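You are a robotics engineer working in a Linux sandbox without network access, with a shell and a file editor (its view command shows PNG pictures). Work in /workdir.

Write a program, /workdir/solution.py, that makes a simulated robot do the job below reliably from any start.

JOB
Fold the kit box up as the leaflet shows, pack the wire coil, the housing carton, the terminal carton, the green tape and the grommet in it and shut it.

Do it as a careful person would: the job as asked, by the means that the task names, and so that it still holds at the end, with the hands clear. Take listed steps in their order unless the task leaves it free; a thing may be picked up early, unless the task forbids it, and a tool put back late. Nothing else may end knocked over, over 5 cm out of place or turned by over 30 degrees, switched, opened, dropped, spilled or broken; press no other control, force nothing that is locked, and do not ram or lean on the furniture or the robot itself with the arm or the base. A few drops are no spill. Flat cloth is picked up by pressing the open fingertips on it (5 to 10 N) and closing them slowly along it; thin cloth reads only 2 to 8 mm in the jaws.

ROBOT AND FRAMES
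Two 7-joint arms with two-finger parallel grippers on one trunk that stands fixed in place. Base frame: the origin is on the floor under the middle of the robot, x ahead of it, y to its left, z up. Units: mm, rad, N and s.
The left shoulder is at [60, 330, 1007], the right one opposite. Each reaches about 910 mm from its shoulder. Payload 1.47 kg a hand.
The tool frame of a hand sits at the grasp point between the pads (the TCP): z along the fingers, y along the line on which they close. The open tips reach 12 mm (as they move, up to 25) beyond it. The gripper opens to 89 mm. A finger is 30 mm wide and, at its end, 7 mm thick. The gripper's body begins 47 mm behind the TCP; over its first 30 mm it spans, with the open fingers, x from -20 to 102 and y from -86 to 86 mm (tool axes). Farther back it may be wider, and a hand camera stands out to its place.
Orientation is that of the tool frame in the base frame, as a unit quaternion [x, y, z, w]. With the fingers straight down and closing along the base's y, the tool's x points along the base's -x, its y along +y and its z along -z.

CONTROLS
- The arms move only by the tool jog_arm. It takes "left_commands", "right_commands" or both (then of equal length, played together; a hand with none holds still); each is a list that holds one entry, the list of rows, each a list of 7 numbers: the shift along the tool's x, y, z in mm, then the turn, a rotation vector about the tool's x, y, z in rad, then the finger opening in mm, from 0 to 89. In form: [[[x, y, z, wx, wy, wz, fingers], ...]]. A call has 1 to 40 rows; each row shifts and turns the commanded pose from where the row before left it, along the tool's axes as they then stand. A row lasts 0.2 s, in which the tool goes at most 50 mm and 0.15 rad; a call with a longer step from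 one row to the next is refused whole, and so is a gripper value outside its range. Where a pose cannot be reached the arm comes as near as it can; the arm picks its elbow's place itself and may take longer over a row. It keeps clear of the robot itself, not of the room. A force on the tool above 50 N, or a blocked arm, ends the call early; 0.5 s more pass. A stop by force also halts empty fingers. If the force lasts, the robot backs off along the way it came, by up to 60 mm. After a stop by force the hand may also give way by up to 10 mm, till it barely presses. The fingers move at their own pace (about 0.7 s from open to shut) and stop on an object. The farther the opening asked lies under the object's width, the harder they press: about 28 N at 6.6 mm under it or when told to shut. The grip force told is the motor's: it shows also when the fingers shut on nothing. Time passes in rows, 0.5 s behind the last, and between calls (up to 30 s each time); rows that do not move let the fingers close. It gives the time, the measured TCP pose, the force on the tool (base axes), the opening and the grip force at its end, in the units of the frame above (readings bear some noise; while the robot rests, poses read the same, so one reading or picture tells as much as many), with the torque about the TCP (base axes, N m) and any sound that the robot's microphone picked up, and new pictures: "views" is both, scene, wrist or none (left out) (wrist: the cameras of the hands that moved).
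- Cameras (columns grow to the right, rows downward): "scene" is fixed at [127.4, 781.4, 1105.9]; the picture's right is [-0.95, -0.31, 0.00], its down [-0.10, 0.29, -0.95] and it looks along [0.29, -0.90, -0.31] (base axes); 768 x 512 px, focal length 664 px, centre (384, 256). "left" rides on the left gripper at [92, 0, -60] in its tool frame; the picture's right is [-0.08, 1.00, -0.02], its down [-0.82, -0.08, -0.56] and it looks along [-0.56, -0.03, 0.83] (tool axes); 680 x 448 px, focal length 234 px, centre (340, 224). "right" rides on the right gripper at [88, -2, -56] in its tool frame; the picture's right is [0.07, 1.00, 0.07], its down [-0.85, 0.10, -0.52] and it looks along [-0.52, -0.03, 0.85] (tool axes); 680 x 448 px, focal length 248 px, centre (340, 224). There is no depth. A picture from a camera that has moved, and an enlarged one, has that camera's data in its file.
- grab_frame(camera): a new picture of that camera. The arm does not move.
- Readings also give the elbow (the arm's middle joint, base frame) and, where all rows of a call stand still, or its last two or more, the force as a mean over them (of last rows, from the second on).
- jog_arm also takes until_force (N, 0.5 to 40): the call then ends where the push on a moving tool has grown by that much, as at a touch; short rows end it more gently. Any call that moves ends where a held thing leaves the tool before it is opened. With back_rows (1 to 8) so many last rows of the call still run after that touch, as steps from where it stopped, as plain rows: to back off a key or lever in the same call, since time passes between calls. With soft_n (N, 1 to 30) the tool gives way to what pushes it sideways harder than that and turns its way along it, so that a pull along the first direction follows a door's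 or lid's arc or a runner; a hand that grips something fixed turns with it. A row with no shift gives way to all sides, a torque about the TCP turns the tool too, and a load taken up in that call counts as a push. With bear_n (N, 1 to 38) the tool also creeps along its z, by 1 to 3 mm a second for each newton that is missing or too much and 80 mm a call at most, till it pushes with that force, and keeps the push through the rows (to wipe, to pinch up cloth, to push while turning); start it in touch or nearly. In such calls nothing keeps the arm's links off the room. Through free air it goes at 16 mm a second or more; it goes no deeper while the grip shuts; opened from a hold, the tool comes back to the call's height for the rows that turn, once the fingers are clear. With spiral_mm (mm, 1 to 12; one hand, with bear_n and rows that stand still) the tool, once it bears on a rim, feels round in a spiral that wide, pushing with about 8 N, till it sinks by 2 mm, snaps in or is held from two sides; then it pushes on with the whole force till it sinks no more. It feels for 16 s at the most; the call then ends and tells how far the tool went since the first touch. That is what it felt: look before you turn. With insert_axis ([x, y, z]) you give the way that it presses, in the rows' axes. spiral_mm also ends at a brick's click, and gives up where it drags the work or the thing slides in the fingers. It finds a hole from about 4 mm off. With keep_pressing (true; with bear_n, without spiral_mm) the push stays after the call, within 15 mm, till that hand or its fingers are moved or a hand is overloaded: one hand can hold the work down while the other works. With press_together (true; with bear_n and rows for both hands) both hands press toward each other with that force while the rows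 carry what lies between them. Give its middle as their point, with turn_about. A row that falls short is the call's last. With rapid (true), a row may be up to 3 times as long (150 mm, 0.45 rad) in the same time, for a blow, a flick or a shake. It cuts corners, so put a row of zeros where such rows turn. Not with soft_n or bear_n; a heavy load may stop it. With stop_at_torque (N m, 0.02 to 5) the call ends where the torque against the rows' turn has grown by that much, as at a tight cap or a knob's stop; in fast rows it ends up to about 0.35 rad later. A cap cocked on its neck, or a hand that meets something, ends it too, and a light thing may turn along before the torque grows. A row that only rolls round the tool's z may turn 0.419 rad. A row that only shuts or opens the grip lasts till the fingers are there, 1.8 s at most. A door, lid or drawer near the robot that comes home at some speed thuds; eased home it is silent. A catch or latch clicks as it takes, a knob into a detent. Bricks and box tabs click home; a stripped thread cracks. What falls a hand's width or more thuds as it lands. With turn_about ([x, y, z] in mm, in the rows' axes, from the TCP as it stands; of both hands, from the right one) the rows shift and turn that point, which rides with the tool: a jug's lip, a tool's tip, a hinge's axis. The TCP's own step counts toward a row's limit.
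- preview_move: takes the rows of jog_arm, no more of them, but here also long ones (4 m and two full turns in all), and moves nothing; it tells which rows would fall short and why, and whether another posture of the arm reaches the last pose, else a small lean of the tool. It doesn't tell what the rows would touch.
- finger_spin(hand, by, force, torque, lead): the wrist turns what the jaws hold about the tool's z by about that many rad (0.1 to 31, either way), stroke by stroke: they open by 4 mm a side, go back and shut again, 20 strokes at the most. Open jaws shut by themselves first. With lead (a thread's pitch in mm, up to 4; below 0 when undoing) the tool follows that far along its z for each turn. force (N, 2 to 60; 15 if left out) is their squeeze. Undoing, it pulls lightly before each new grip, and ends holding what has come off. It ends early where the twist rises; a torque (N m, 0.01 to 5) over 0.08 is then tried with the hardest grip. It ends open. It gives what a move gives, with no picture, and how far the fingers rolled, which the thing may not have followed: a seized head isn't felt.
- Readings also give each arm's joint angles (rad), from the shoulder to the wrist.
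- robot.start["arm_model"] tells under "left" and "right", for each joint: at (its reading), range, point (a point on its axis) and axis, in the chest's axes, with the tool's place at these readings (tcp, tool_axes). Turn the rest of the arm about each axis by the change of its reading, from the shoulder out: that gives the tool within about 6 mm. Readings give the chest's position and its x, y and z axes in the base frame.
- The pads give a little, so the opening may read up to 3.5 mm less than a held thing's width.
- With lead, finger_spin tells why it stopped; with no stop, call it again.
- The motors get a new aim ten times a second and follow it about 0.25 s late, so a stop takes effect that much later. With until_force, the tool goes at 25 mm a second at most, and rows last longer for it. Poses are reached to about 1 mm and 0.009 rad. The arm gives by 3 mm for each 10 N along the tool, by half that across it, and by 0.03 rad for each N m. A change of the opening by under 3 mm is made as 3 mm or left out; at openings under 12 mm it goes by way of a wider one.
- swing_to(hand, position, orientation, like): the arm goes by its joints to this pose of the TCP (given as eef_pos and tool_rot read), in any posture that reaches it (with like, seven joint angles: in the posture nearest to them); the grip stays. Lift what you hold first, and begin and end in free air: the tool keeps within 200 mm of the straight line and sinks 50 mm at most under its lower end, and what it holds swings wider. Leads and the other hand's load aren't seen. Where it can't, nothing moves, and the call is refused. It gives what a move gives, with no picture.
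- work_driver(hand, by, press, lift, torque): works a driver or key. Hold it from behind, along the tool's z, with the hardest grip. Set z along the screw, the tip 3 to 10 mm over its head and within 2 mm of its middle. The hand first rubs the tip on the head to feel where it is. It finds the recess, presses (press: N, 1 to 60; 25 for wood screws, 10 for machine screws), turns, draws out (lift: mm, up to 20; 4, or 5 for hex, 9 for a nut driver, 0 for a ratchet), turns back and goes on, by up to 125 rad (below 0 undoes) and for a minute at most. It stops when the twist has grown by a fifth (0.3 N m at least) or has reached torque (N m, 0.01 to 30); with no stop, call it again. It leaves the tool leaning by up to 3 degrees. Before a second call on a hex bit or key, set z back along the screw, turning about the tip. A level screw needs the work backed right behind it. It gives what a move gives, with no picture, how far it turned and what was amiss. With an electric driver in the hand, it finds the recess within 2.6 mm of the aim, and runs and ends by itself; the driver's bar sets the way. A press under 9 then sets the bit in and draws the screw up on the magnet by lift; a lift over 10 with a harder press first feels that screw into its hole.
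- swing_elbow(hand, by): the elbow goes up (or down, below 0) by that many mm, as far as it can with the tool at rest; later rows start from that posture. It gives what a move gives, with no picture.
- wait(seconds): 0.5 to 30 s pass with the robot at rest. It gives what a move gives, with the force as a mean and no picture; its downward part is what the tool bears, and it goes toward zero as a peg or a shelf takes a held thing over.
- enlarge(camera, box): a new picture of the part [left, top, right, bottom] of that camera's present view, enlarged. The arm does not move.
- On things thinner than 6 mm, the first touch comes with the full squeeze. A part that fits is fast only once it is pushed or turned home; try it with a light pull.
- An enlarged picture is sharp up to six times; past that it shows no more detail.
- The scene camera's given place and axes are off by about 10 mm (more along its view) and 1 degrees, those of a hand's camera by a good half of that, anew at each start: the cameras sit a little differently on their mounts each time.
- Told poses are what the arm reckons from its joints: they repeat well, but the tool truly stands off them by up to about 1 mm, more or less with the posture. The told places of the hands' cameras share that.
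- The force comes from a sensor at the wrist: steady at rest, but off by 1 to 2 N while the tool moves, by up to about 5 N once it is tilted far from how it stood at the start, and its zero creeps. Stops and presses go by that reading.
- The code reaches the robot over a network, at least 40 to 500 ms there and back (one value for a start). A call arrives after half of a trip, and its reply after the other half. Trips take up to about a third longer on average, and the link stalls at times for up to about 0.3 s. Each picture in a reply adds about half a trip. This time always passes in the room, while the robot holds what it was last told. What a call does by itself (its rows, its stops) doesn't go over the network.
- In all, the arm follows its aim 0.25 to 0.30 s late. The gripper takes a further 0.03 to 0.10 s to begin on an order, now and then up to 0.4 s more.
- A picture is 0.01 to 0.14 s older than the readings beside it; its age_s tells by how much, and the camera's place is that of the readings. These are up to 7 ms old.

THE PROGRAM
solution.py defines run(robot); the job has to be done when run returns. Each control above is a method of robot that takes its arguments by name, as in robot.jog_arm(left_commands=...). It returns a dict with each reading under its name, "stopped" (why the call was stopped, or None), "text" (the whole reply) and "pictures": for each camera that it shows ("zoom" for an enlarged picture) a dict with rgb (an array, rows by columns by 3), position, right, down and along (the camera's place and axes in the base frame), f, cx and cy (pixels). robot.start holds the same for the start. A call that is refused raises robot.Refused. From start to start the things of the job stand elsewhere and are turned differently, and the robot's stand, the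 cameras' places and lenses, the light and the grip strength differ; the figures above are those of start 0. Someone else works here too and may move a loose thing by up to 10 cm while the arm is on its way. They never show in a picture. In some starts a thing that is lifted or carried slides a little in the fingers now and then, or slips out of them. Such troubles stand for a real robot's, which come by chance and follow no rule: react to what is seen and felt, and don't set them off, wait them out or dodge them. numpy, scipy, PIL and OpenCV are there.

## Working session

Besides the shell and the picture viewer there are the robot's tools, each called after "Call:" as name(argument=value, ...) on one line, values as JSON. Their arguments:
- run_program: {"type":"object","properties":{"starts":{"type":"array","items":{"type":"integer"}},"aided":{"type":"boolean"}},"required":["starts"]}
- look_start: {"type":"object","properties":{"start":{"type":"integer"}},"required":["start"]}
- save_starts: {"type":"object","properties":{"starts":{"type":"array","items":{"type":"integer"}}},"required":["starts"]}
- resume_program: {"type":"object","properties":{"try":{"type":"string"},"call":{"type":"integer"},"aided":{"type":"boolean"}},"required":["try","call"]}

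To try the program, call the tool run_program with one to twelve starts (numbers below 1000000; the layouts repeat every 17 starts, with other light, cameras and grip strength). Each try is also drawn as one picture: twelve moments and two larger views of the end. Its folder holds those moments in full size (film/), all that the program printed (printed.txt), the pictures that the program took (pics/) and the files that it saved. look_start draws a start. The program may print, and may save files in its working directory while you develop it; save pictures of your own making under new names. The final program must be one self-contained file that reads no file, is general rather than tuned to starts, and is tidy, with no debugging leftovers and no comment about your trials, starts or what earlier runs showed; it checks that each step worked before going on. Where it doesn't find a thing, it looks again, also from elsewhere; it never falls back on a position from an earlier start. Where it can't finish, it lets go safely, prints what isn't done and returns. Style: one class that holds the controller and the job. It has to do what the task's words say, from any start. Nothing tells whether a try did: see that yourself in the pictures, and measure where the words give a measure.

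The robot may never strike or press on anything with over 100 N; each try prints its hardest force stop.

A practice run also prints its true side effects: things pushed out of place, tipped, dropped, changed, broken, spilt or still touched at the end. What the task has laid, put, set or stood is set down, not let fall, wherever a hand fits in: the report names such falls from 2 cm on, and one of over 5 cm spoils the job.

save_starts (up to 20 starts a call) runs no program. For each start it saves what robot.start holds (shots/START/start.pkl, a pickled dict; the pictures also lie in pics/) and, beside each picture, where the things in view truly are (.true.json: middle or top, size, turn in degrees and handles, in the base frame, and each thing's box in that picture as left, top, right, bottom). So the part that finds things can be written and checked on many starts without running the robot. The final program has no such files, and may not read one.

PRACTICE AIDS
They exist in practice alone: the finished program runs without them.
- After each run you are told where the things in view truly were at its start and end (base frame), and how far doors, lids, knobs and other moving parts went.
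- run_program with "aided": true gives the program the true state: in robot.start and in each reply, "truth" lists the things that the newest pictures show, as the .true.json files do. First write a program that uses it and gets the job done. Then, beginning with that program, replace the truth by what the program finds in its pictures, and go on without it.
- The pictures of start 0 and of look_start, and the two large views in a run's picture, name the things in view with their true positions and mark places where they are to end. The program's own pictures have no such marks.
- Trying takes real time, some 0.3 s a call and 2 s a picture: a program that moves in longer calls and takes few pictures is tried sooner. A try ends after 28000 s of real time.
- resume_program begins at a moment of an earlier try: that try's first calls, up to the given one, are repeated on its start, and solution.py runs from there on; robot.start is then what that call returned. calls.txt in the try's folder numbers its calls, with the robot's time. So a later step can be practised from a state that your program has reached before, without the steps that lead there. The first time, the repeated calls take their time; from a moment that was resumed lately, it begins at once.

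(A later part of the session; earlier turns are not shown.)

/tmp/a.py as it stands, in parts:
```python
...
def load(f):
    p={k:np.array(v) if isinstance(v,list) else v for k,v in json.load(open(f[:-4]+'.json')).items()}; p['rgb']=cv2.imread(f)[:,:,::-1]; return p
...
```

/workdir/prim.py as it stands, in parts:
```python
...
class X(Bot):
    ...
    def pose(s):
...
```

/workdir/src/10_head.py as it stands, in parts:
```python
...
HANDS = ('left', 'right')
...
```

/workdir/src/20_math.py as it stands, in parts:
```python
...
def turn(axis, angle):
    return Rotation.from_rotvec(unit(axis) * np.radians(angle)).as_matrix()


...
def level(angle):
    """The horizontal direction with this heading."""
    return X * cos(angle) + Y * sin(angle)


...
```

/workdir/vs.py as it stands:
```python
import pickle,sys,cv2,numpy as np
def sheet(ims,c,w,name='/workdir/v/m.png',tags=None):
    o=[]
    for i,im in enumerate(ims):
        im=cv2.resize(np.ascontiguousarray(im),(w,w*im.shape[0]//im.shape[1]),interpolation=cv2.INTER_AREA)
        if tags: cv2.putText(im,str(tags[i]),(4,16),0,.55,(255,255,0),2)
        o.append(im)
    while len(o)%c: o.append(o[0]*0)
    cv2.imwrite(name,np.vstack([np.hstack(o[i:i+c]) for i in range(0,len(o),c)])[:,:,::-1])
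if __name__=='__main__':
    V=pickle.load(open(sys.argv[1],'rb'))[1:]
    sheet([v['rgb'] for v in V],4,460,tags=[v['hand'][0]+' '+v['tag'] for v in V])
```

View /workdir/v/m.png

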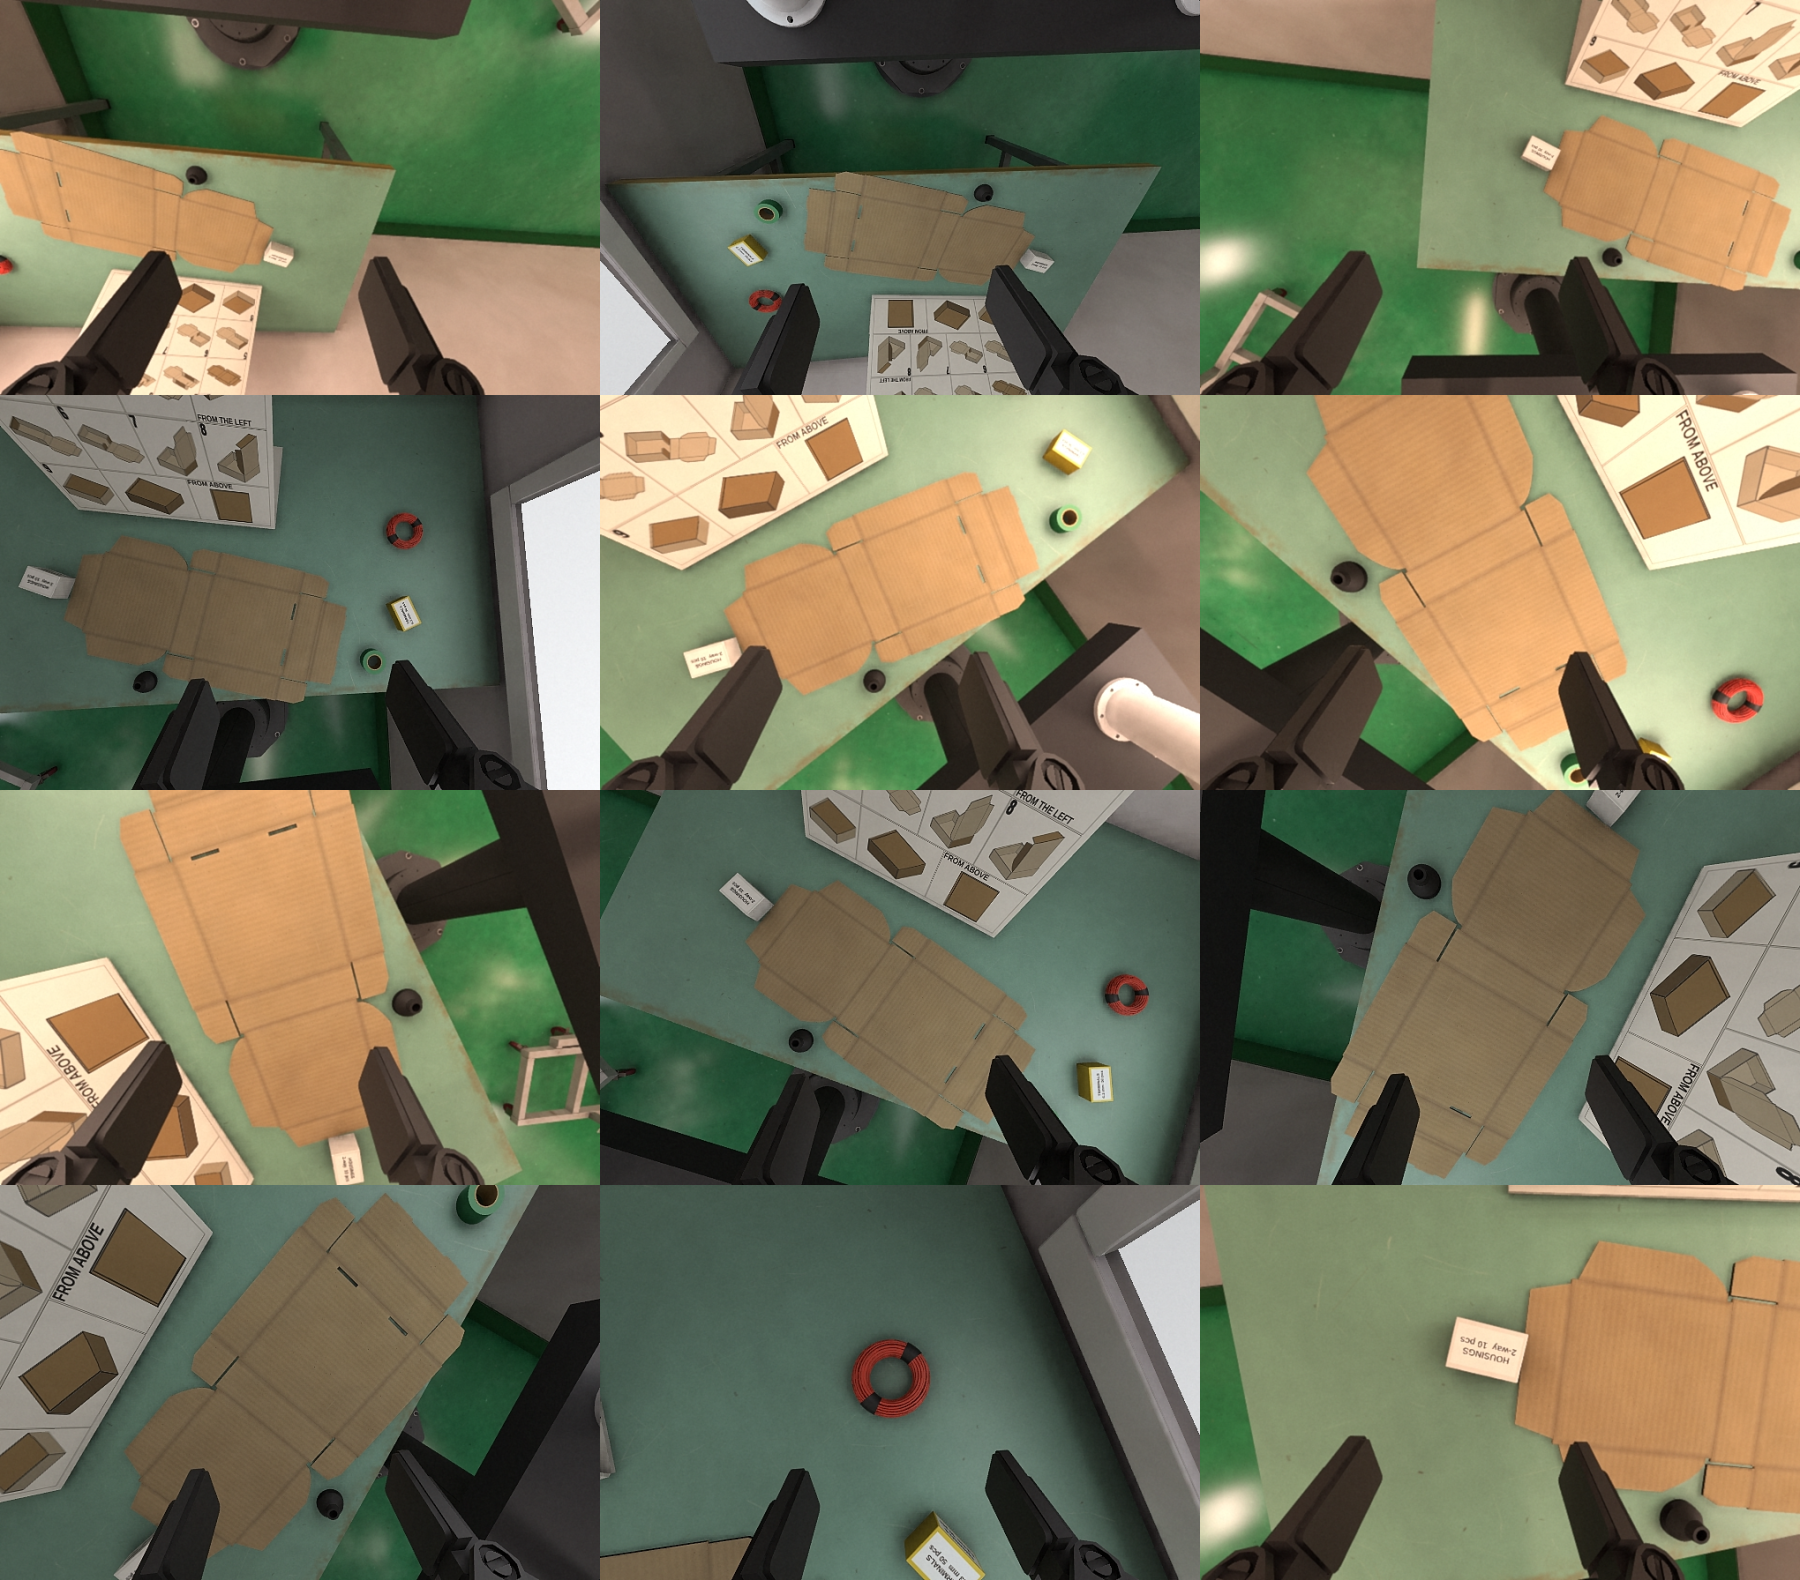

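```bash
cd /workdir && cat > dev.py <<'EOF'
import pickle,glob,re,sys,time
exec(''.join(open(f).read() for f in sorted(glob.glob('/workdir/src/*.py'))))
from vs import sheet
np.set_printoptions(precision=2, suppress=True, linewidth=200)
def surveys(pat='runs/04[89]_start*/survey.pkl'):
    for f in sorted(glob.glob('/workdir/'+pat),key=lambda f:int(re.findall(r'start(\d+)',f)[0])):
        yield int(re.findall(r'start(\d+)',f)[0]),pickle.load(open(f,'rb'))
LOC={'kit box':(0,0),'kit box lid':(0,239.5),'kit box back wall':(0,122.5),'kit box lid flap':(0,351.5),'kit box left side':(-117,0),'kit box right side':(117,0),'kit box front wall':(0,-122.5),'kit box inner wall':(0,-179.5),'kit box left front ear':(-117.5,-122.5),'kit box left back ear':(-117.5,121.5),'kit box left lid wing':(-107,243),'kit box right lid wing':(107,243)}
def truepose(T):
    A=np.array([LOC[k] for k in LOC if k in T],float); C=np.array([T[k]['centre'][:2] for k in LOC if k in T])
    a=A-A.mean(0); c=C-C.mean(0); yaw=np.degrees(np.arctan2((a[:,0]*c[:,1]-a[:,1]*c[:,0]).sum(),(a*c).sum()))
    B=turn(Z,yaw); o=C.mean(0)-B[:2,:2]@A.mean(0)
    return np.array([*o,T['kit box']['foot_top_z'][0]]),yaw
EOF
cat > t2.py <<'EOF'
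from dev import *
HALF=[(0,-203),(88,-203),(88,-156),(93,-153.2),(131,-153.2),(141,-133.2),(141,-94),(142.9,-92),(142.9,92),(141,94),(141,133.2),(131,153.2),(96,153.2),(104,161),(128,193),(128,308),(88,325),(82,331),(70,372.5),(0,372.5)]
def outline(half):
    P=np.array(half+[(-u,v) for u,v in half[::-1][1:]],float); pts=[];nn=[]
    for a,b in zip(P,P[1:]):
        L=np.linalg.norm(b-a); n=int(L/5)
        for t in (np.arange(n)+.5)/max(n,1): pts.append([*(a+(b-a)*t),0]); nn.append([(b-a)[1]/L,-(b-a)[0]/L,0])
    return np.array(pts),np.array(nn)
PT,NN=outline(HALF)
def corrected(v,e):
    return dict(v,eye=v['eye']+v['axes']@e[:3],axes=v['axes']@Rotation.from_rotvec(e[3:6]).as_matrix(),f=v['f']*(1+e[6]),k=e[7] if len(e)>7 else 0,centre=v['centre']+(e[8:10] if len(e)>8 else 0))
def proj(v,p):
    d=(p-v['eye'])@v['axes']; x=d[...,:2]/np.maximum(d[...,2:],1)
    return v['centre']+v['f']*x*(1+v.get('k',0)*(x*x).sum(-1,keepdims=True))
def sample(im,px): return cv2.remap(im,px[...,0].astype('f'),px[...,1].astype('f'),cv2.INTER_LINEAR,borderValue=(np.nan,)*3)
def edges(v,P,N,reach):
    a=proj(v,P); t=proj(v,P+np.cross(Z,N))-a; n=t[:,::-1]*[1,-1]; n/=np.linalg.norm(n,axis=1)[:,None]+1e-9; n*=np.sign(((proj(v,P+N)-a)*n).sum(1))[:,None]
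    s=np.arange(-reach-4,reach+4.1,.5); c=sample(v['rgb'].astype('f'),a[:,None]+n[:,None]*s[None,:,None])
    r=(c[...,0]-c[...,1])/(np.mean(c[...,0]+c[...,1],axis=1,keepdims=True)+10)
    g=-ndimage.gaussian_filter1d(np.nan_to_num(r),2.4,axis=1,order=1)[:,8:-8]; k=g.argmax(1).clip(1,g.shape[1]-2); i=np.arange(len(k))
    d=(g[i,k-1]-g[i,k+1])/(2*(g[i,k-1]-2*g[i,k]+g[i,k+1])-1e-9)
    cin,cout=c[i,k+2],c[i,k+14]; ratio=cout[:,1]/cin[:,1].clip(1)
    ok=np.isfinite(r).all(1)&(g[i,k]>.01)&(abs(d)<1)&(ratio>.8)&(ratio<1.6)
    return a+n*(s[8+k]+d*.5)[:,None],n,ok
def pts(v,pose,z):
    B=turn(Z,pose[2]); P=PT@B.T+[*pose[:2],z]; N=NN@B.T
    P[:,2]+=2.8*(((v['eye']-P)*N).sum(1)<0); return P,N
def calib(V,pose,z,sig):
    sig=np.array(sig); m=len(sig); x=np.r_[pose,0,np.zeros(2*m)]
    def get(x,v): i=4+m*HANDS.index(v['hand']); return corrected(v,x[i:i+m]*sig)
    for reach in (12,6,3,3):
        E=[edges(get(x,v),*pts(v,x,z),reach) for v in V]
        def res(x,full=False):
            r=[((e-proj(get(x,v),pts(v,x,z)[0]))*n).sum(1)-x[3] for v,(e,n,ok) in zip(V,E)]
            if full: return [np.where(e[2],a,np.nan)*np.linalg.norm(pts(v,x,z)[0]-v['eye'],axis=1)/v['f'] for a,e,v in zip(r,E,V)]
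            return np.r_[np.concatenate([a[e[2]] for a,e in zip(r,E)])/.4,x[4:]*.7]
        s=optimize.least_squares(res,x,loss='soft_l1',max_nfev=15); x=s.x
    return x,np.median(abs(s.fun))*.4,res(x,True),[get(x,v) for v in V]
if __name__=='__main__':
    R=[]
    for s,V in surveys():
        o,yaw=truepose(V[-1]['truth']); V=[v for v in V if v['tag'][:3] in('cal','far')]
        for sig in ([5,5,5,.01,.01,.01,.03],[5,5,5,.01,.01,.01,.03,.02,3,3]):
            x,med,r,W=calib(V,[*o[:2],yaw],o[2],sig); m=len(sig)
            print(s,x[:4]-[*o[:2],yaw,0],'%.2f'%med,(x[4:4+m]*sig*np.r_[1,1,1,57,57,57,100,100,1,1][:m]).round(1),(x[4+m:]*sig*np.r_[1,1,1,57,57,57,100,100,1,1][:m]).round(1))
        R+=r
    pickle.dump(np.array(R),open('v/res.pkl','wb'))
EOF
time python3 t2.py
```

```text
0 [-0.48 -1.27 -0.13  0.05] 0.36 [-0.3  4.3 -6.3  0.3 -0.2  0.  -0.6] [-4.7  2.9  3.  -0.1  0.2 -0.2 -0.3]
0 [-0.36 -1.21 -0.04  0.03] 0.34 [-2.2  1.9 -5.4  0.3 -0.1 -0.1 -0.9  0.1 -0.8 -1.8] [-3.8  3.8  2.  -0.2  0.2 -0.3 -0.   0.1  0.6  1. ]
5 [-0.64 -0.71 -0.09 -0.  ] 0.51 [-8.9  2.  -2.  -0.3 -0.1  0.2  0.4] [-4.7 -2.6  3.2  0.1  0.2  0.3 -0.5]
5 [-0.55 -0.42  0.09  0.09] 0.45 [-7.2 -2.1  0.2 -0.  -0.1 -0.1 -0.3  0.   1.5 -4.9] [-4.7 -0.2  2.9  0.1  0.1  0.1 -0.7  0.4 -0.5  1.4]
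18 [ 0.21  0.3  -0.18 -0.27] 0.30 [  0.4   0.1 -11.2  -0.1  -0.1   0.6   0.2] [ 0.3 -2.4 -6.3 -0.1  0.4 -0.1  0.3]
18 [-0.01  0.62 -0.13 -0.41] 0.28 [ -0.5  -1.7 -10.7  -0.1  -0.1   0.6   0.3  -0.1  -0.7  -1.6] [ 2.9 -3.3 -6.2 -0.1  0.5 -0.2  0.4  0.1  2.5 -0.7]
19 [-0.48 -0.44 -0.15 -0.26] 0.38 [0.2 2.9 4.5 0.2 0.4 0.2 1.2] [-3.7 -3.9  1.8 -0.   0.3 -0.6 -0. ]
19 [-0.42 -0.23 -0.14 -0.2 ] 0.34 [ 0.1  2.   3.9  0.2  0.6  0.2  1.1  0.3  0.6 -0.5] [-0.4 -4.9  1.4 -0.   0.3 -0.7 -0.2  0.5  2.2 -0.3]
20 [ 0.39 -1.56 -0.13 -0.04] 0.42 [-1.6  2.3 -8.2  0.2  0.3  0.2  0.8] [-2.6  2.1 -6.7  0.  -0.4 -0.1 -0.8]
20 [ 0.51 -1.44 -0.02  0.03] 0.41 [-1.2 -0.2 -7.5  0.3  0.4  0.   0.4  0.2  0.8 -2.5] [-3.2  3.5 -7.2 -0.  -0.4 -0.2 -0.7 -0.1 -0.5  1.2]
21 [ 0.93  0.48 -0.17 -0.37] 0.39 [ 7.  -5.5  3.5 -0.4  0.8  0.1  0.6] [-2.2  4.9  5.6  0.8  0.5  0.4  1. ]
21 [ 0.75  0.76 -0.1  -0.54] 0.33 [ 6.  -8.2  3.8 -0.3  0.8  0.   0.4  0.3 -0.3 -2.7] [ 2.2  1.8  5.9  0.7  0.7  0.3  0.7  0.4  4.3 -1.8]
23 [-0.39 -0.52 -0.11  0.02] 0.47 [ 1.   0.1 -6.8 -0.2 -0.  -0.4  1.1] [-3.   3.2 -8.8 -0.4  0.5 -0.3 -0.3]
23 [-0.24 -0.42 -0.    0.03] 0.43 [ 0.3 -2.8 -6.6 -0.2  0.1 -0.5  1.   0.3  0.1 -2.7] [-1.9  5.  -9.8 -0.6  0.5 -0.4 -0.1  0.1  0.9  2.1]
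24 [-0.24 -0.71  0.06 -0.2 ] 0.38 [-9.2 -0.9 -1.1  0.3  0.6 -0.1  1.5] [-2.2 -5.9  7.8  0.6  0.6  0.4  0.1]
24 [-0.35 -0.68  0.   -0.2 ] 0.36 [-9.2 -0.3 -0.9  0.3  0.7 -0.1  1.3  0.3  0.5  0.7] [-0.4 -7.6  8.7  0.6  0.6  0.5 -0.1  0.1  1.6 -1.2]
25 [ 0.4  -0.03  0.22 -0.45] 0.35 [ 0.7 -1.   5.7 -0.2 -0.3 -0.  -0.3] [ 3.2  4.3  5.4  0.5  0.1 -0.7  0.3]
25 [ 0.92 -0.22  0.53 -0.41] 0.34 [ 2.1  0.   5.2 -0.2 -0.2 -0.3 -0.2 -0.3  1.   0.7] [ 1.3  0.1 -2.4  0.6  0.6 -0.9  2.   0.9  1.6 -2.7]
27 [ 0.54 -0.92  0.02 -0.15] 0.37 [ -5.6   2.2 -12.    0.3   0.4   0.4   1.1] [-2.8  5.3  5.8  0.2  0.1 -0.1  0.2]
27 [ 0.49 -0.88  0.01 -0.08] 0.34 [ -5.9   1.7 -11.5   0.3   0.5   0.4   0.7   0.5   0.4  -0.4] [-1.1  3.6  6.2  0.2  0.1 -0.  -0.   0.1  1.4 -1.5]
28 [-0.43 -0.12 -0.23 -0.13] 0.39 [-3.3  4.2 -9.  -0.1 -0.3  0.6  1.7] [-1.1 -0.9  0.6 -0.2  0.   0.2 -0.1]
28 [-0.31  0.02 -0.16  0.01] 0.36 [-3.8  1.1 -8.  -0.1 -0.1  0.5  1.2  0.4  0.8 -2.3] [ 0.7 -0.4 -0.7 -0.2 -0.2  0.2 -0.1  0.4  0.2  0.7]
30 [ 0.1   0.16 -0.04  0.15] 0.43 [ 2.8  1.4  5.6 -0.2 -0.5  0.5 -1.3] [ 3.9 -4.  -2.9 -0.4  0.7  0.2 -0. ]
30 [ 0.28  0.1  -0.1   0.14] 0.39 [-1.7  0.9  5.1 -0.1 -0.8  0.5 -1.2 -0.2 -4.6 -0.3] [ 3.1 -5.5 -3.9 -0.3  0.5  0.3  0.1  0.3 -1.2 -1.7]
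32 [-0.95 -0.67 -0.03 -0.09] 0.36 [-2.   7.   5.1  0.9  0.7  0.2  0.8] [ 1.6 -0.5 -1.9  0.1  0.   0.1 -0.4]
32 [-0.58 -0.3   0.16  0.13] 0.34 [-1.2  2.8  5.2  1.   0.8 -0.1  0.4  0.3  1.9 -4.3] [ 3.6  2.4 -2.8  0.  -0.  -0.1 -0.5  0.3  1.5  2.8]
33 [-0.21 -0.81 -0.11 -0.2 ] 0.28 [-4.   6.2 -9.8 -0.2  0.1  0.3  1.5] [ 0.4 -4.7 16.1 -0.4 -0.6 -0.4  0.7]
33 [-0.18 -0.87 -0.13 -0.22] 0.27 [-5.1  7.3 -9.6 -0.3  0.1  0.4  1.3  0.3 -0.7  0.9] [ 0.7 -4.7 16.4 -0.5 -0.6 -0.4  0.7 -0.2  0.6  0.3]
real	0m8.595s
user	0m16.640s
sys	0m0.200s
```

```bash
cd /workdir && cat > t3.py <<'EOF'
from t2 import *
acc=0;cnt=0
uu,vv=np.meshgrid(np.arange(0,160,1/3),np.arange(-215,385,1/3),indexing='ij')
for s,V in surveys():
    o,yaw=truepose(V[-1]['truth']); V=[v for v in V if v['tag'][:3] in('cal','far')]
    x,med,r,W=calib(V,[*o[:2],yaw],o[2],[5,5,5,.01,.01,.01,.015]); B=turn(Z,x[2])
    for v in W:
        if v['tag'] not in('cal1','cal2'): continue
        for sg in (1,-1):
            P=np.stack([sg*uu,vv,uu*0+2.8],-1)@B.T+[*x[:2],o[2]]; im=sample(v['rgb'].astype('f'),proj(v,P))
            m=np.nanmedian(im[:200,450:1500].reshape(-1,3),0); im=im/m*[170,130,90]
            ok=np.isfinite(im).all(-1)&(cv2.blur(np.nan_to_num(im[...,1]),(25,25))>95)
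            acc=acc+np.nan_to_num(im)*ok[...,None]; cnt=cnt+ok[...,None]
im=(acc/cnt); im=np.clip((im-110)*2+110,0,255).astype('u1')
for u,v in HALF: cv2.circle(im,(int((v+215)*3),int(u*3)),2,(0,0,255),-1)
for u in range(0,160,20): cv2.putText(im,str(u),(0,u*3+4),0,.35,(0,0,0)); im[u*3,::6]=0
for v in range(-200,385,20): cv2.putText(im,str(v),((v+215)*3-10,475),0,.35,(0,0,0)); im[::6,(v+215)*3]=0
cv2.imwrite('v/m.png',im[...,::-1])
R=pickle.load(open('v/res.pkl','rb')); m=np.nanmedian(R,0); n=len(m); m=(m+m[::-1])/2
print(' '.join('%.0f,%.0f:%.1f'%(*PT[i,:2],m[i]) for i in range(n//2) if abs(PT[i,1])>90 and not 200<PT[i,1]<300 or i%5==0))
EOF
python3 t3.py 2>/dev/null
```

```text
3,-203:-0.1 8,-203:-0.0 13,-203:-0.1 18,-203:-0.0 23,-203:-0.1 28,-203:-0.1 34,-203:1.6 39,-203:3.5 44,-203:3.5 49,-203:3.5 54,-203:3.5 60,-203:3.5 65,-203:3.1 70,-203:0.2 75,-203:-0.0 80,-203:-0.0 85,-203:-0.3 88,-200:-2.2 88,-195:-1.8 88,-190:-1.5 88,-185:-1.0 88,-180:-0.6 88,-174:-0.3 88,-169:0.1 88,-164:0.5 88,-159:0.8 90,-155:-4.0 96,-153:-0.8 101,-153:-0.5 107,-153:-0.5 112,-153:-0.5 117,-153:-0.5 123,-153:-0.5 128,-153:-0.7 132,-151:-0.6 135,-146:-0.6 137,-141:-0.6 140,-136:-0.5 141,-130:-0.3 141,-125:-0.2 141,-119:-0.2 141,-114:-0.2 141,-108:-0.2 141,-102:-0.3 141,-97:-0.3 143,-89:-0.4 143,-64:-0.1 143,-38:-0.2 143,-13:-0.2 143,13:-0.2 143,38:-0.2 143,64:-0.2 143,89:-0.4 141,97:-0.2 141,102:-0.4 141,108:-0.4 141,114:-0.3 141,119:-0.3 141,125:-0.3 141,130:-0.4 140,136:-0.7 137,141:-0.7 135,146:-0.8 132,151:-0.9 128,153:-0.9 124,153:-0.8 118,153:-0.7 114,153:-0.7 108,153:-0.7 104,153:-0.9 98,153:-2.0 98,155:-3.6 102,159:-1.4 106,163:-0.4 108,167:0.2 112,171:0.6 114,175:0.5 118,179:0.1 120,183:-0.3 124,187:-1.0 126,191:-2.0 128,196:-1.4 128,200:1.3 128,226:2.2 128,250:2.1 128,276:2.1 128,300:2.0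 128,306:1.9 126,309:-0.1 120,311:-0.1 116,313:-0.2 110,315:-0.4 106,318:-0.6 100,320:-0.8 96,322:-1.1 90,324:-1.2 85,328:2.9 81,334:0.2 80,339:0.2 78,344:0.4 77,349:0.5 75,354:0.5 74,360:0.6 72,365:0.7 71,370:0.6 68,372:0.8 62,372:0.8 58,372:1.1 52,372:1.0 48,372:1.0 42,372:0.9 38,372:0.8 32,372:0.9 28,372:0.8 22,372:0.7 18,372:0.7 12,372:0.7 8,372:0.7 2,372:0.8
```

View /workdir/v/m.png

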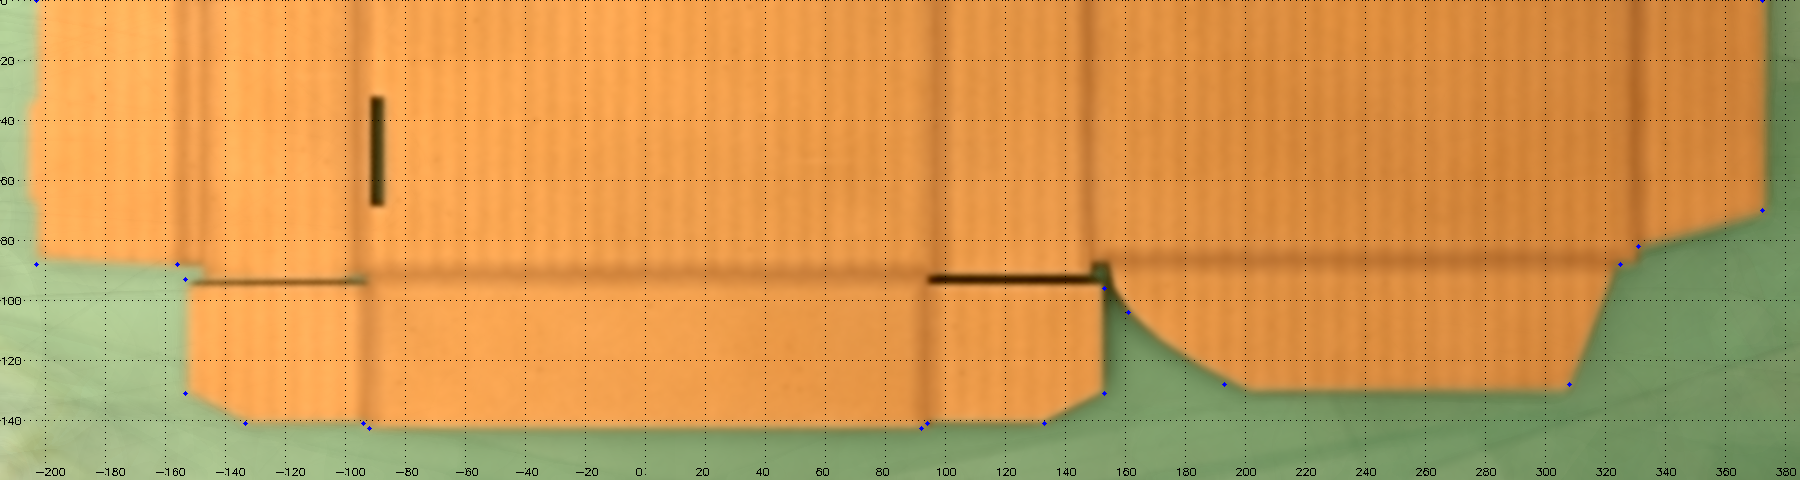

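```bash
cd /workdir && sed -i 's/^HALF=.*/HALF=[(0,-203),(33,-203),(35,-206.5),(65,-206.5),(67,-203),(85.7,-203),(89,-156),(89,-152.7),(130.6,-152.7),(140.8,-132.5),(140.8,-94),(142.7,-92),(142.7,92),(140.8,94),(140.8,132.5),(130.6,152.7),(92,152.7),(113,171),(130,199.5),(130,307),(88,323.6),(82.2,331),(70.5,373.3),(0,373.3)]/' t2.py && cat > t4.py <<'EOF'
from t2 import *
import matplotlib; matplotlib.use('Agg')
EOF
python3 t4.py; cat > t4.py <<'EOF'
from t2 import *
out={}
for s,V in surveys():
    T=V[-1]['truth']; o,yaw=truepose(T); C=[v for v in V if v['tag'][:3] in('cal','far')]
    sig=np.array([5,5,5,.01,.01,.01,.015])
    x,med,r,W=calib(C,[*o[:2],yaw],o[2],sig)
    print(s,x[:4]-[*o[:2],yaw,0],'%.2f'%med,end=' | ')
    W=[corrected(v,x[4+7*HANDS.index(v['hand']):][:7]*sig) for v in V]; B=turn(Z,x[2]); O=np.r_[x[:2],o[2]]
    for v in W:
        im=v['rgb'].astype('f')
        v['card']=np.nanmedian(sample(im,proj(v,(PT-NN*10)@B.T+O)[None])[0],0); v['table']=np.nanmedian(sample(im,proj(v,(PT+NN*10)@B.T+O)[None])[0],0)
    for h in HANDS: print(*[(v['card'].astype(int),v['table'].astype(int)) if v['tag']=='cal0' else int(v['card'][1]) for v in W if v['hand']==h and v['tag'][:3] in('nea','far','cal')],end=' ')
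    print()
    out[s]=dict(views=W,origin=O,yaw=x[2],truth=T)
pickle.dump(out,open('v/cal.pkl','wb'))
EOF
python3 t4.py 2>/dev/null | sed 's/array//g'
```

```text
0 [-0.18 -1.18 -0.05 -0.04] 0.18 | 132 126 (([143, 119,  85]), ([ 94, 120,  93])) 115 114 99 103 (([147, 106,  72]), ([ 90, 104,  79])) 91 104 
5 [-0.63 -0.57 -0.08 -0.05] 0.32 | 144 128 (([149, 131,  91]), ([115, 139, 120])) 132 124 111 92 (([136, 104,  68]), ([100, 112,  93])) 92 99 
18 [-0.03  0.16  0.01 -0.06] 0.15 | 167 165 (([203, 182, 134]), ([127, 159, 150])) 174 161 108 99 (([162, 139, 100]), ([ 98, 123, 109])) 143 130 
19 [-0.17 -0.08 -0.07 -0.19] 0.18 | 149 152 (([217, 159, 104]), ([163, 173, 130])) 165 146 102 89 (([119, 102,  75]), ([ 84, 108,  93])) 104 97 
20 [ 0.3  -1.23 -0.11  0.03] 0.20 | 128 117 (([134, 121,  83]), ([102, 132, 121])) 119 120 105 106 (([148, 133,  90]), ([111, 143, 128])) 133 137 
21 [ 0.72  0.54  0.03 -0.12] 0.22 | 142 135 (([189, 143, 105]), ([129, 137, 115])) 138 148 124 125 (([196, 161, 118]), ([131, 149, 119])) 174 168 
23 [-0.3  -0.25 -0.09 -0.06] 0.23 | 132 122 (([166, 133, 102]), ([114, 132, 126])) 121 116 84 89 (([143, 109,  75]), ([ 95, 106,  94])) 114 117 
24 [-0.27 -0.41  0.05 -0.18] 0.21 | 128 135 (([151, 127,  85]), ([135, 166, 121])) 131 132 108 98 (([154, 132,  93]), ([140, 166, 129])) 110 116 
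25 [-0.08  0.24  0.32 -0.29] 0.24 | 167 153 (([183, 158, 114]), ([ 96, 131, 106])) 154 174 144 145 (([202, 175, 123]), ([109, 141, 115])) 184 186 
27 [ 0.54 -0.58  0.05 -0.15] 0.17 | 143 146 (([163, 137, 108]), ([128, 151, 120])) 136 128 101 89 (([145, 111,  79]), ([110, 124,  87])) 108 113 
28 [-0.3   0.06 -0.15 -0.07] 0.19 | 159 159 (([187, 150, 106]), ([125, 169, 130])) 160 150 133 106 (([184, 132, 106]), ([121, 148, 120])) 133 132 
30 [ 0.51 -0.13 -0.1  -0.12] 0.12 | 148 141 (([185, 147, 103]), ([106, 122, 103])) 148 129 123 113 (([202, 158, 101]), ([113, 131, 108])) 162 155 
32 [-0.72 -0.37  0.   -0.11] 0.19 | 154 148 (([165, 144, 114]), ([105, 125, 117])) 143 142 152 123 (([184, 165, 122]), ([115, 138, 123])) 155 171 
33 [-0.07 -0.34 -0.07 -0.08] 0.14 | 119 131 (([157, 130,  98]), ([106, 131, 112])) 135 125 102 101 (([170, 129,  86]), ([108, 131,  93])) 132 132 Traceback (most recent call last):
  File "/workdir/t4.py", line 2, in <module>
    import matplotlib; matplotlib.use('Agg')
    ^^^^^^^^^^^^^^^^^
ModuleNotFoundError: No module named 'matplotlib'
```

```bash
cd /workdir && cat > t5.py <<'EOF'
from t2 import *
D=pickle.load(open('v/cal.pkl','rb')); names=('wire coil','housing carton','terminal carton','green tape','grommet')
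ims=[]
for n in names:
  for s,d in D.items():
    v=[v for v in d['views'] if v['tag']=='top '+n][0]
    card=np.nanmedian([w['card'] for w in d['views'] if w['hand']==v['hand'] and w['tag'][:3]=='cal'],0)
    im=np.clip(v['rgb']/card*[170,135,98],0,255).astype('u1')
    c=proj(v,np.array(d['truth'][n]['centre'],float))
    ims.append(cv2.getRectSubPix(im,(130,130),tuple(c.clip(0,600))))
sheet(ims,14,130)
print(d['truth']['wire coil'],d['truth']['grommet'],d['truth']['green tape'],sep='\n')
EOF
python3 t5.py
```

```text
{'name': 'wire coil', 'centre': [495.0, -406.0, 749.0], 'corners': [[456.0, -410.0, 755.0], [501.0, -445.0, 756.0], [533.0, -410.0, 756.0], [495.0, -368.0, 756.0]], 'top_z': 757.0}
{'name': 'grommet', 'centre': [477.0, 353.0, 755.0], 'size': [45.0, 45.0, 28.0], 'yaw': -81.0, 'tilt': 0, 'foot_top_z': [741.0, 769.0]}
{'name': 'green tape', 'centre': [663.0, -335.0, 750.0], 'size': [50.0, 50.0, 18.0], 'yaw': 132.0, 'tilt': 0, 'foot_top_z': [741.0, 760.0]}
```

View /workdir/v/m.png

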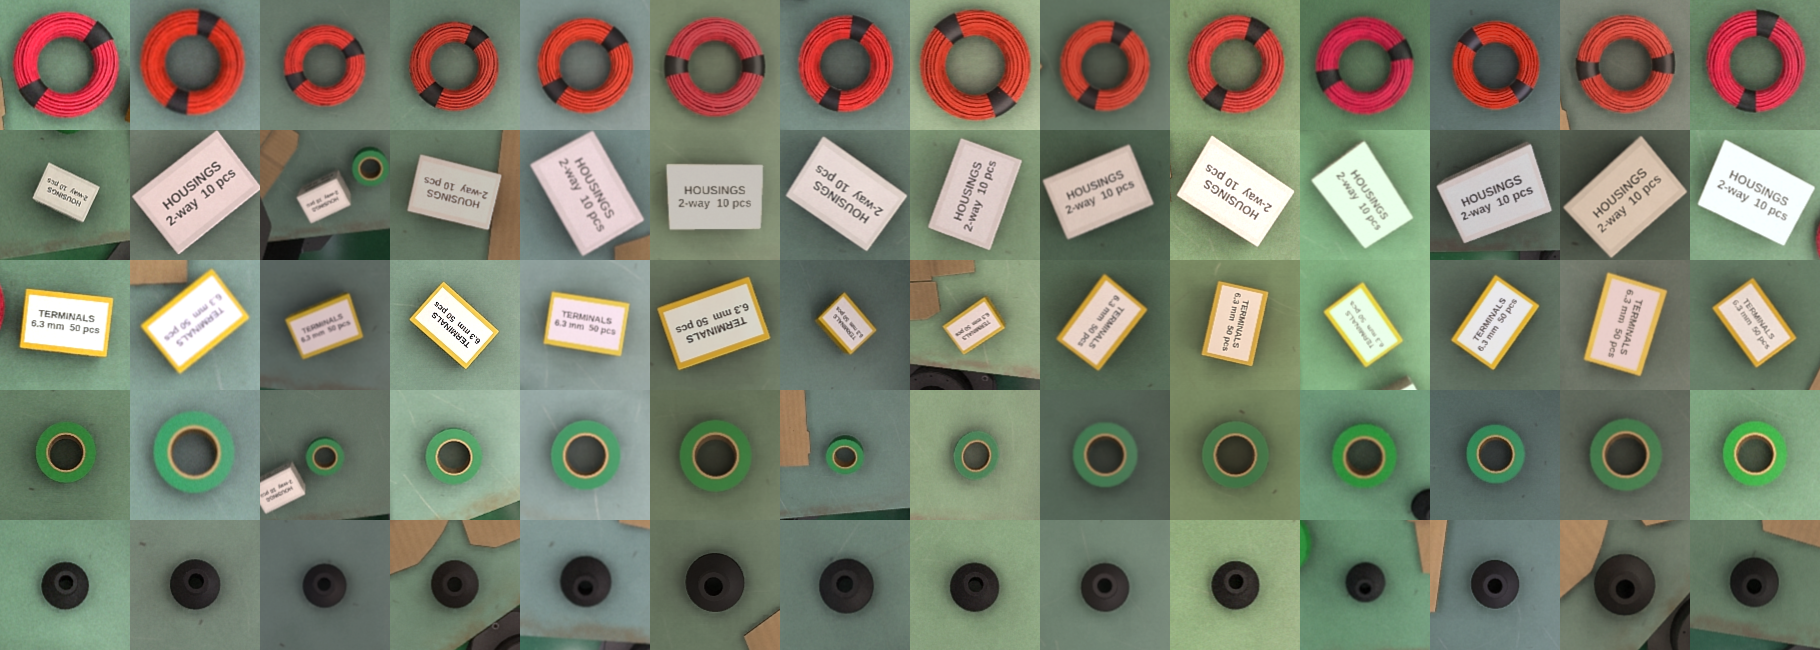

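```bash
cd /workdir && cat > t6.py <<'EOF'
from t2 import *
D=pickle.load(open('v/cal.pkl','rb')); names=('wire coil','housing carton','terminal carton','green tape','grommet')
def tints(v,pts):
    r,g,b=np.log(cv2.GaussianBlur(v['rgb'].astype('f'),(0,0),.8)+8).transpose(2,0,1)
    t=np.dstack([r-g,b-g,g]); t-=np.nanmedian(sample(t,proj(v,pts)[None])[0],0)
    bare=(abs(t)<[.1,.1,.5]).all(-1).astype('f'); bl=lambda a:cv2.blur(cv2.blur(a,(61,61)),(61,61))
    return t-bl(t*bare[...,None])/(bl(bare)[...,None]+.02)
col=dict(zip(names+('card','table'),[(255,0,0),(255,255,255),(255,255,0),(0,255,0),(90,90,255),(200,120,40),(0,200,200)]))
P=np.zeros((800,1800,3),'u1')
def plot(t,c):
    t=t[np.isfinite(t).all(1)]
    for k,off,y0 in ((1,0,250),(2,900,300)):
        x=(t[:,0]*270+300).clip(0,899).astype(int)+off; y=(y0-t[:,k]*300).clip(0,799).astype(int); P[y,x]=c
rng=np.random.default_rng(0)
for s,d in D.items():
    B=turn(Z,d['yaw']); O=d['origin']
    for v in d['views']:
        top=v['tag'][:3]=='top'
        if top:
            c=np.array(d['truth'][v['tag'][4:]]['centre'],float); c[2]=O[2]; ring=np.array([c+level(a)*60 for a in range(0,360,5)])
        elif v['tag'] in('near','far','cal0'): ring=(PT+NN*12)@B.T+O
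        else: continue
        if top!=(sys.argv[1]=='top'): continue
        t=tints(v,ring); S=lambda p:sample(t,proj(v,p)[None])[0]
        plot(S(ring)[::3],col['table'])
        a=S((PT-NN*10)@B.T+O); plot(a[a[:,2]>-.4][::5],col['card'])
        for n in names:
            if top and v['tag'][4:]!=n: continue
            T=d['truth'][n]; c=np.array(T['centre'],float); sz=T.get('size',[75,75,16]); an=rng.uniform(0,360,100 if top else 20); e=np.array([level(a) for a in an])
            if n[0]=='t': e=e/abs(e[:,:2]).max(1)[:,None]*[sz[0]/2-2,sz[1]/2-2,0]; p=c+e@turn(Z,T['yaw']).T+Z*sz[2]/2
            else: p=c+e*{'wire coil':29,'housing carton':19,'green tape':sz[0]*.4,'grommet':14}[n]+Z*sz[2]/2*(n!='grommet')
            a=S(p); plot(a if top or n=='grommet' else a[(a[:,2]>-.6)|(a[:,0]>.6)],col[n])
for off,y0 in ((0,250),(900,300)):
    for a in np.arange(-1,2.1,.25): P[::5,int(off+300+a*270)]=120; cv2.putText(P,'%.2f'%a,(int(off+300+a*270),795),0,.35,(255,255,255))
    for a in np.arange(-1.5,.8,.25): P[int(y0-a*300),off:off+900:5]=120; cv2.putText(P,'%.2f'%a,(off,int(y0-a*300)),0,.35,(255,255,255))
cv2.imwrite('v/%s.png'%sys.argv[1],cv2.dilate(P,np.ones((2,2)))[...,::-1])
EOF
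python3 t6.py top; python3 t6.py wide
```

```text
(no output)
```

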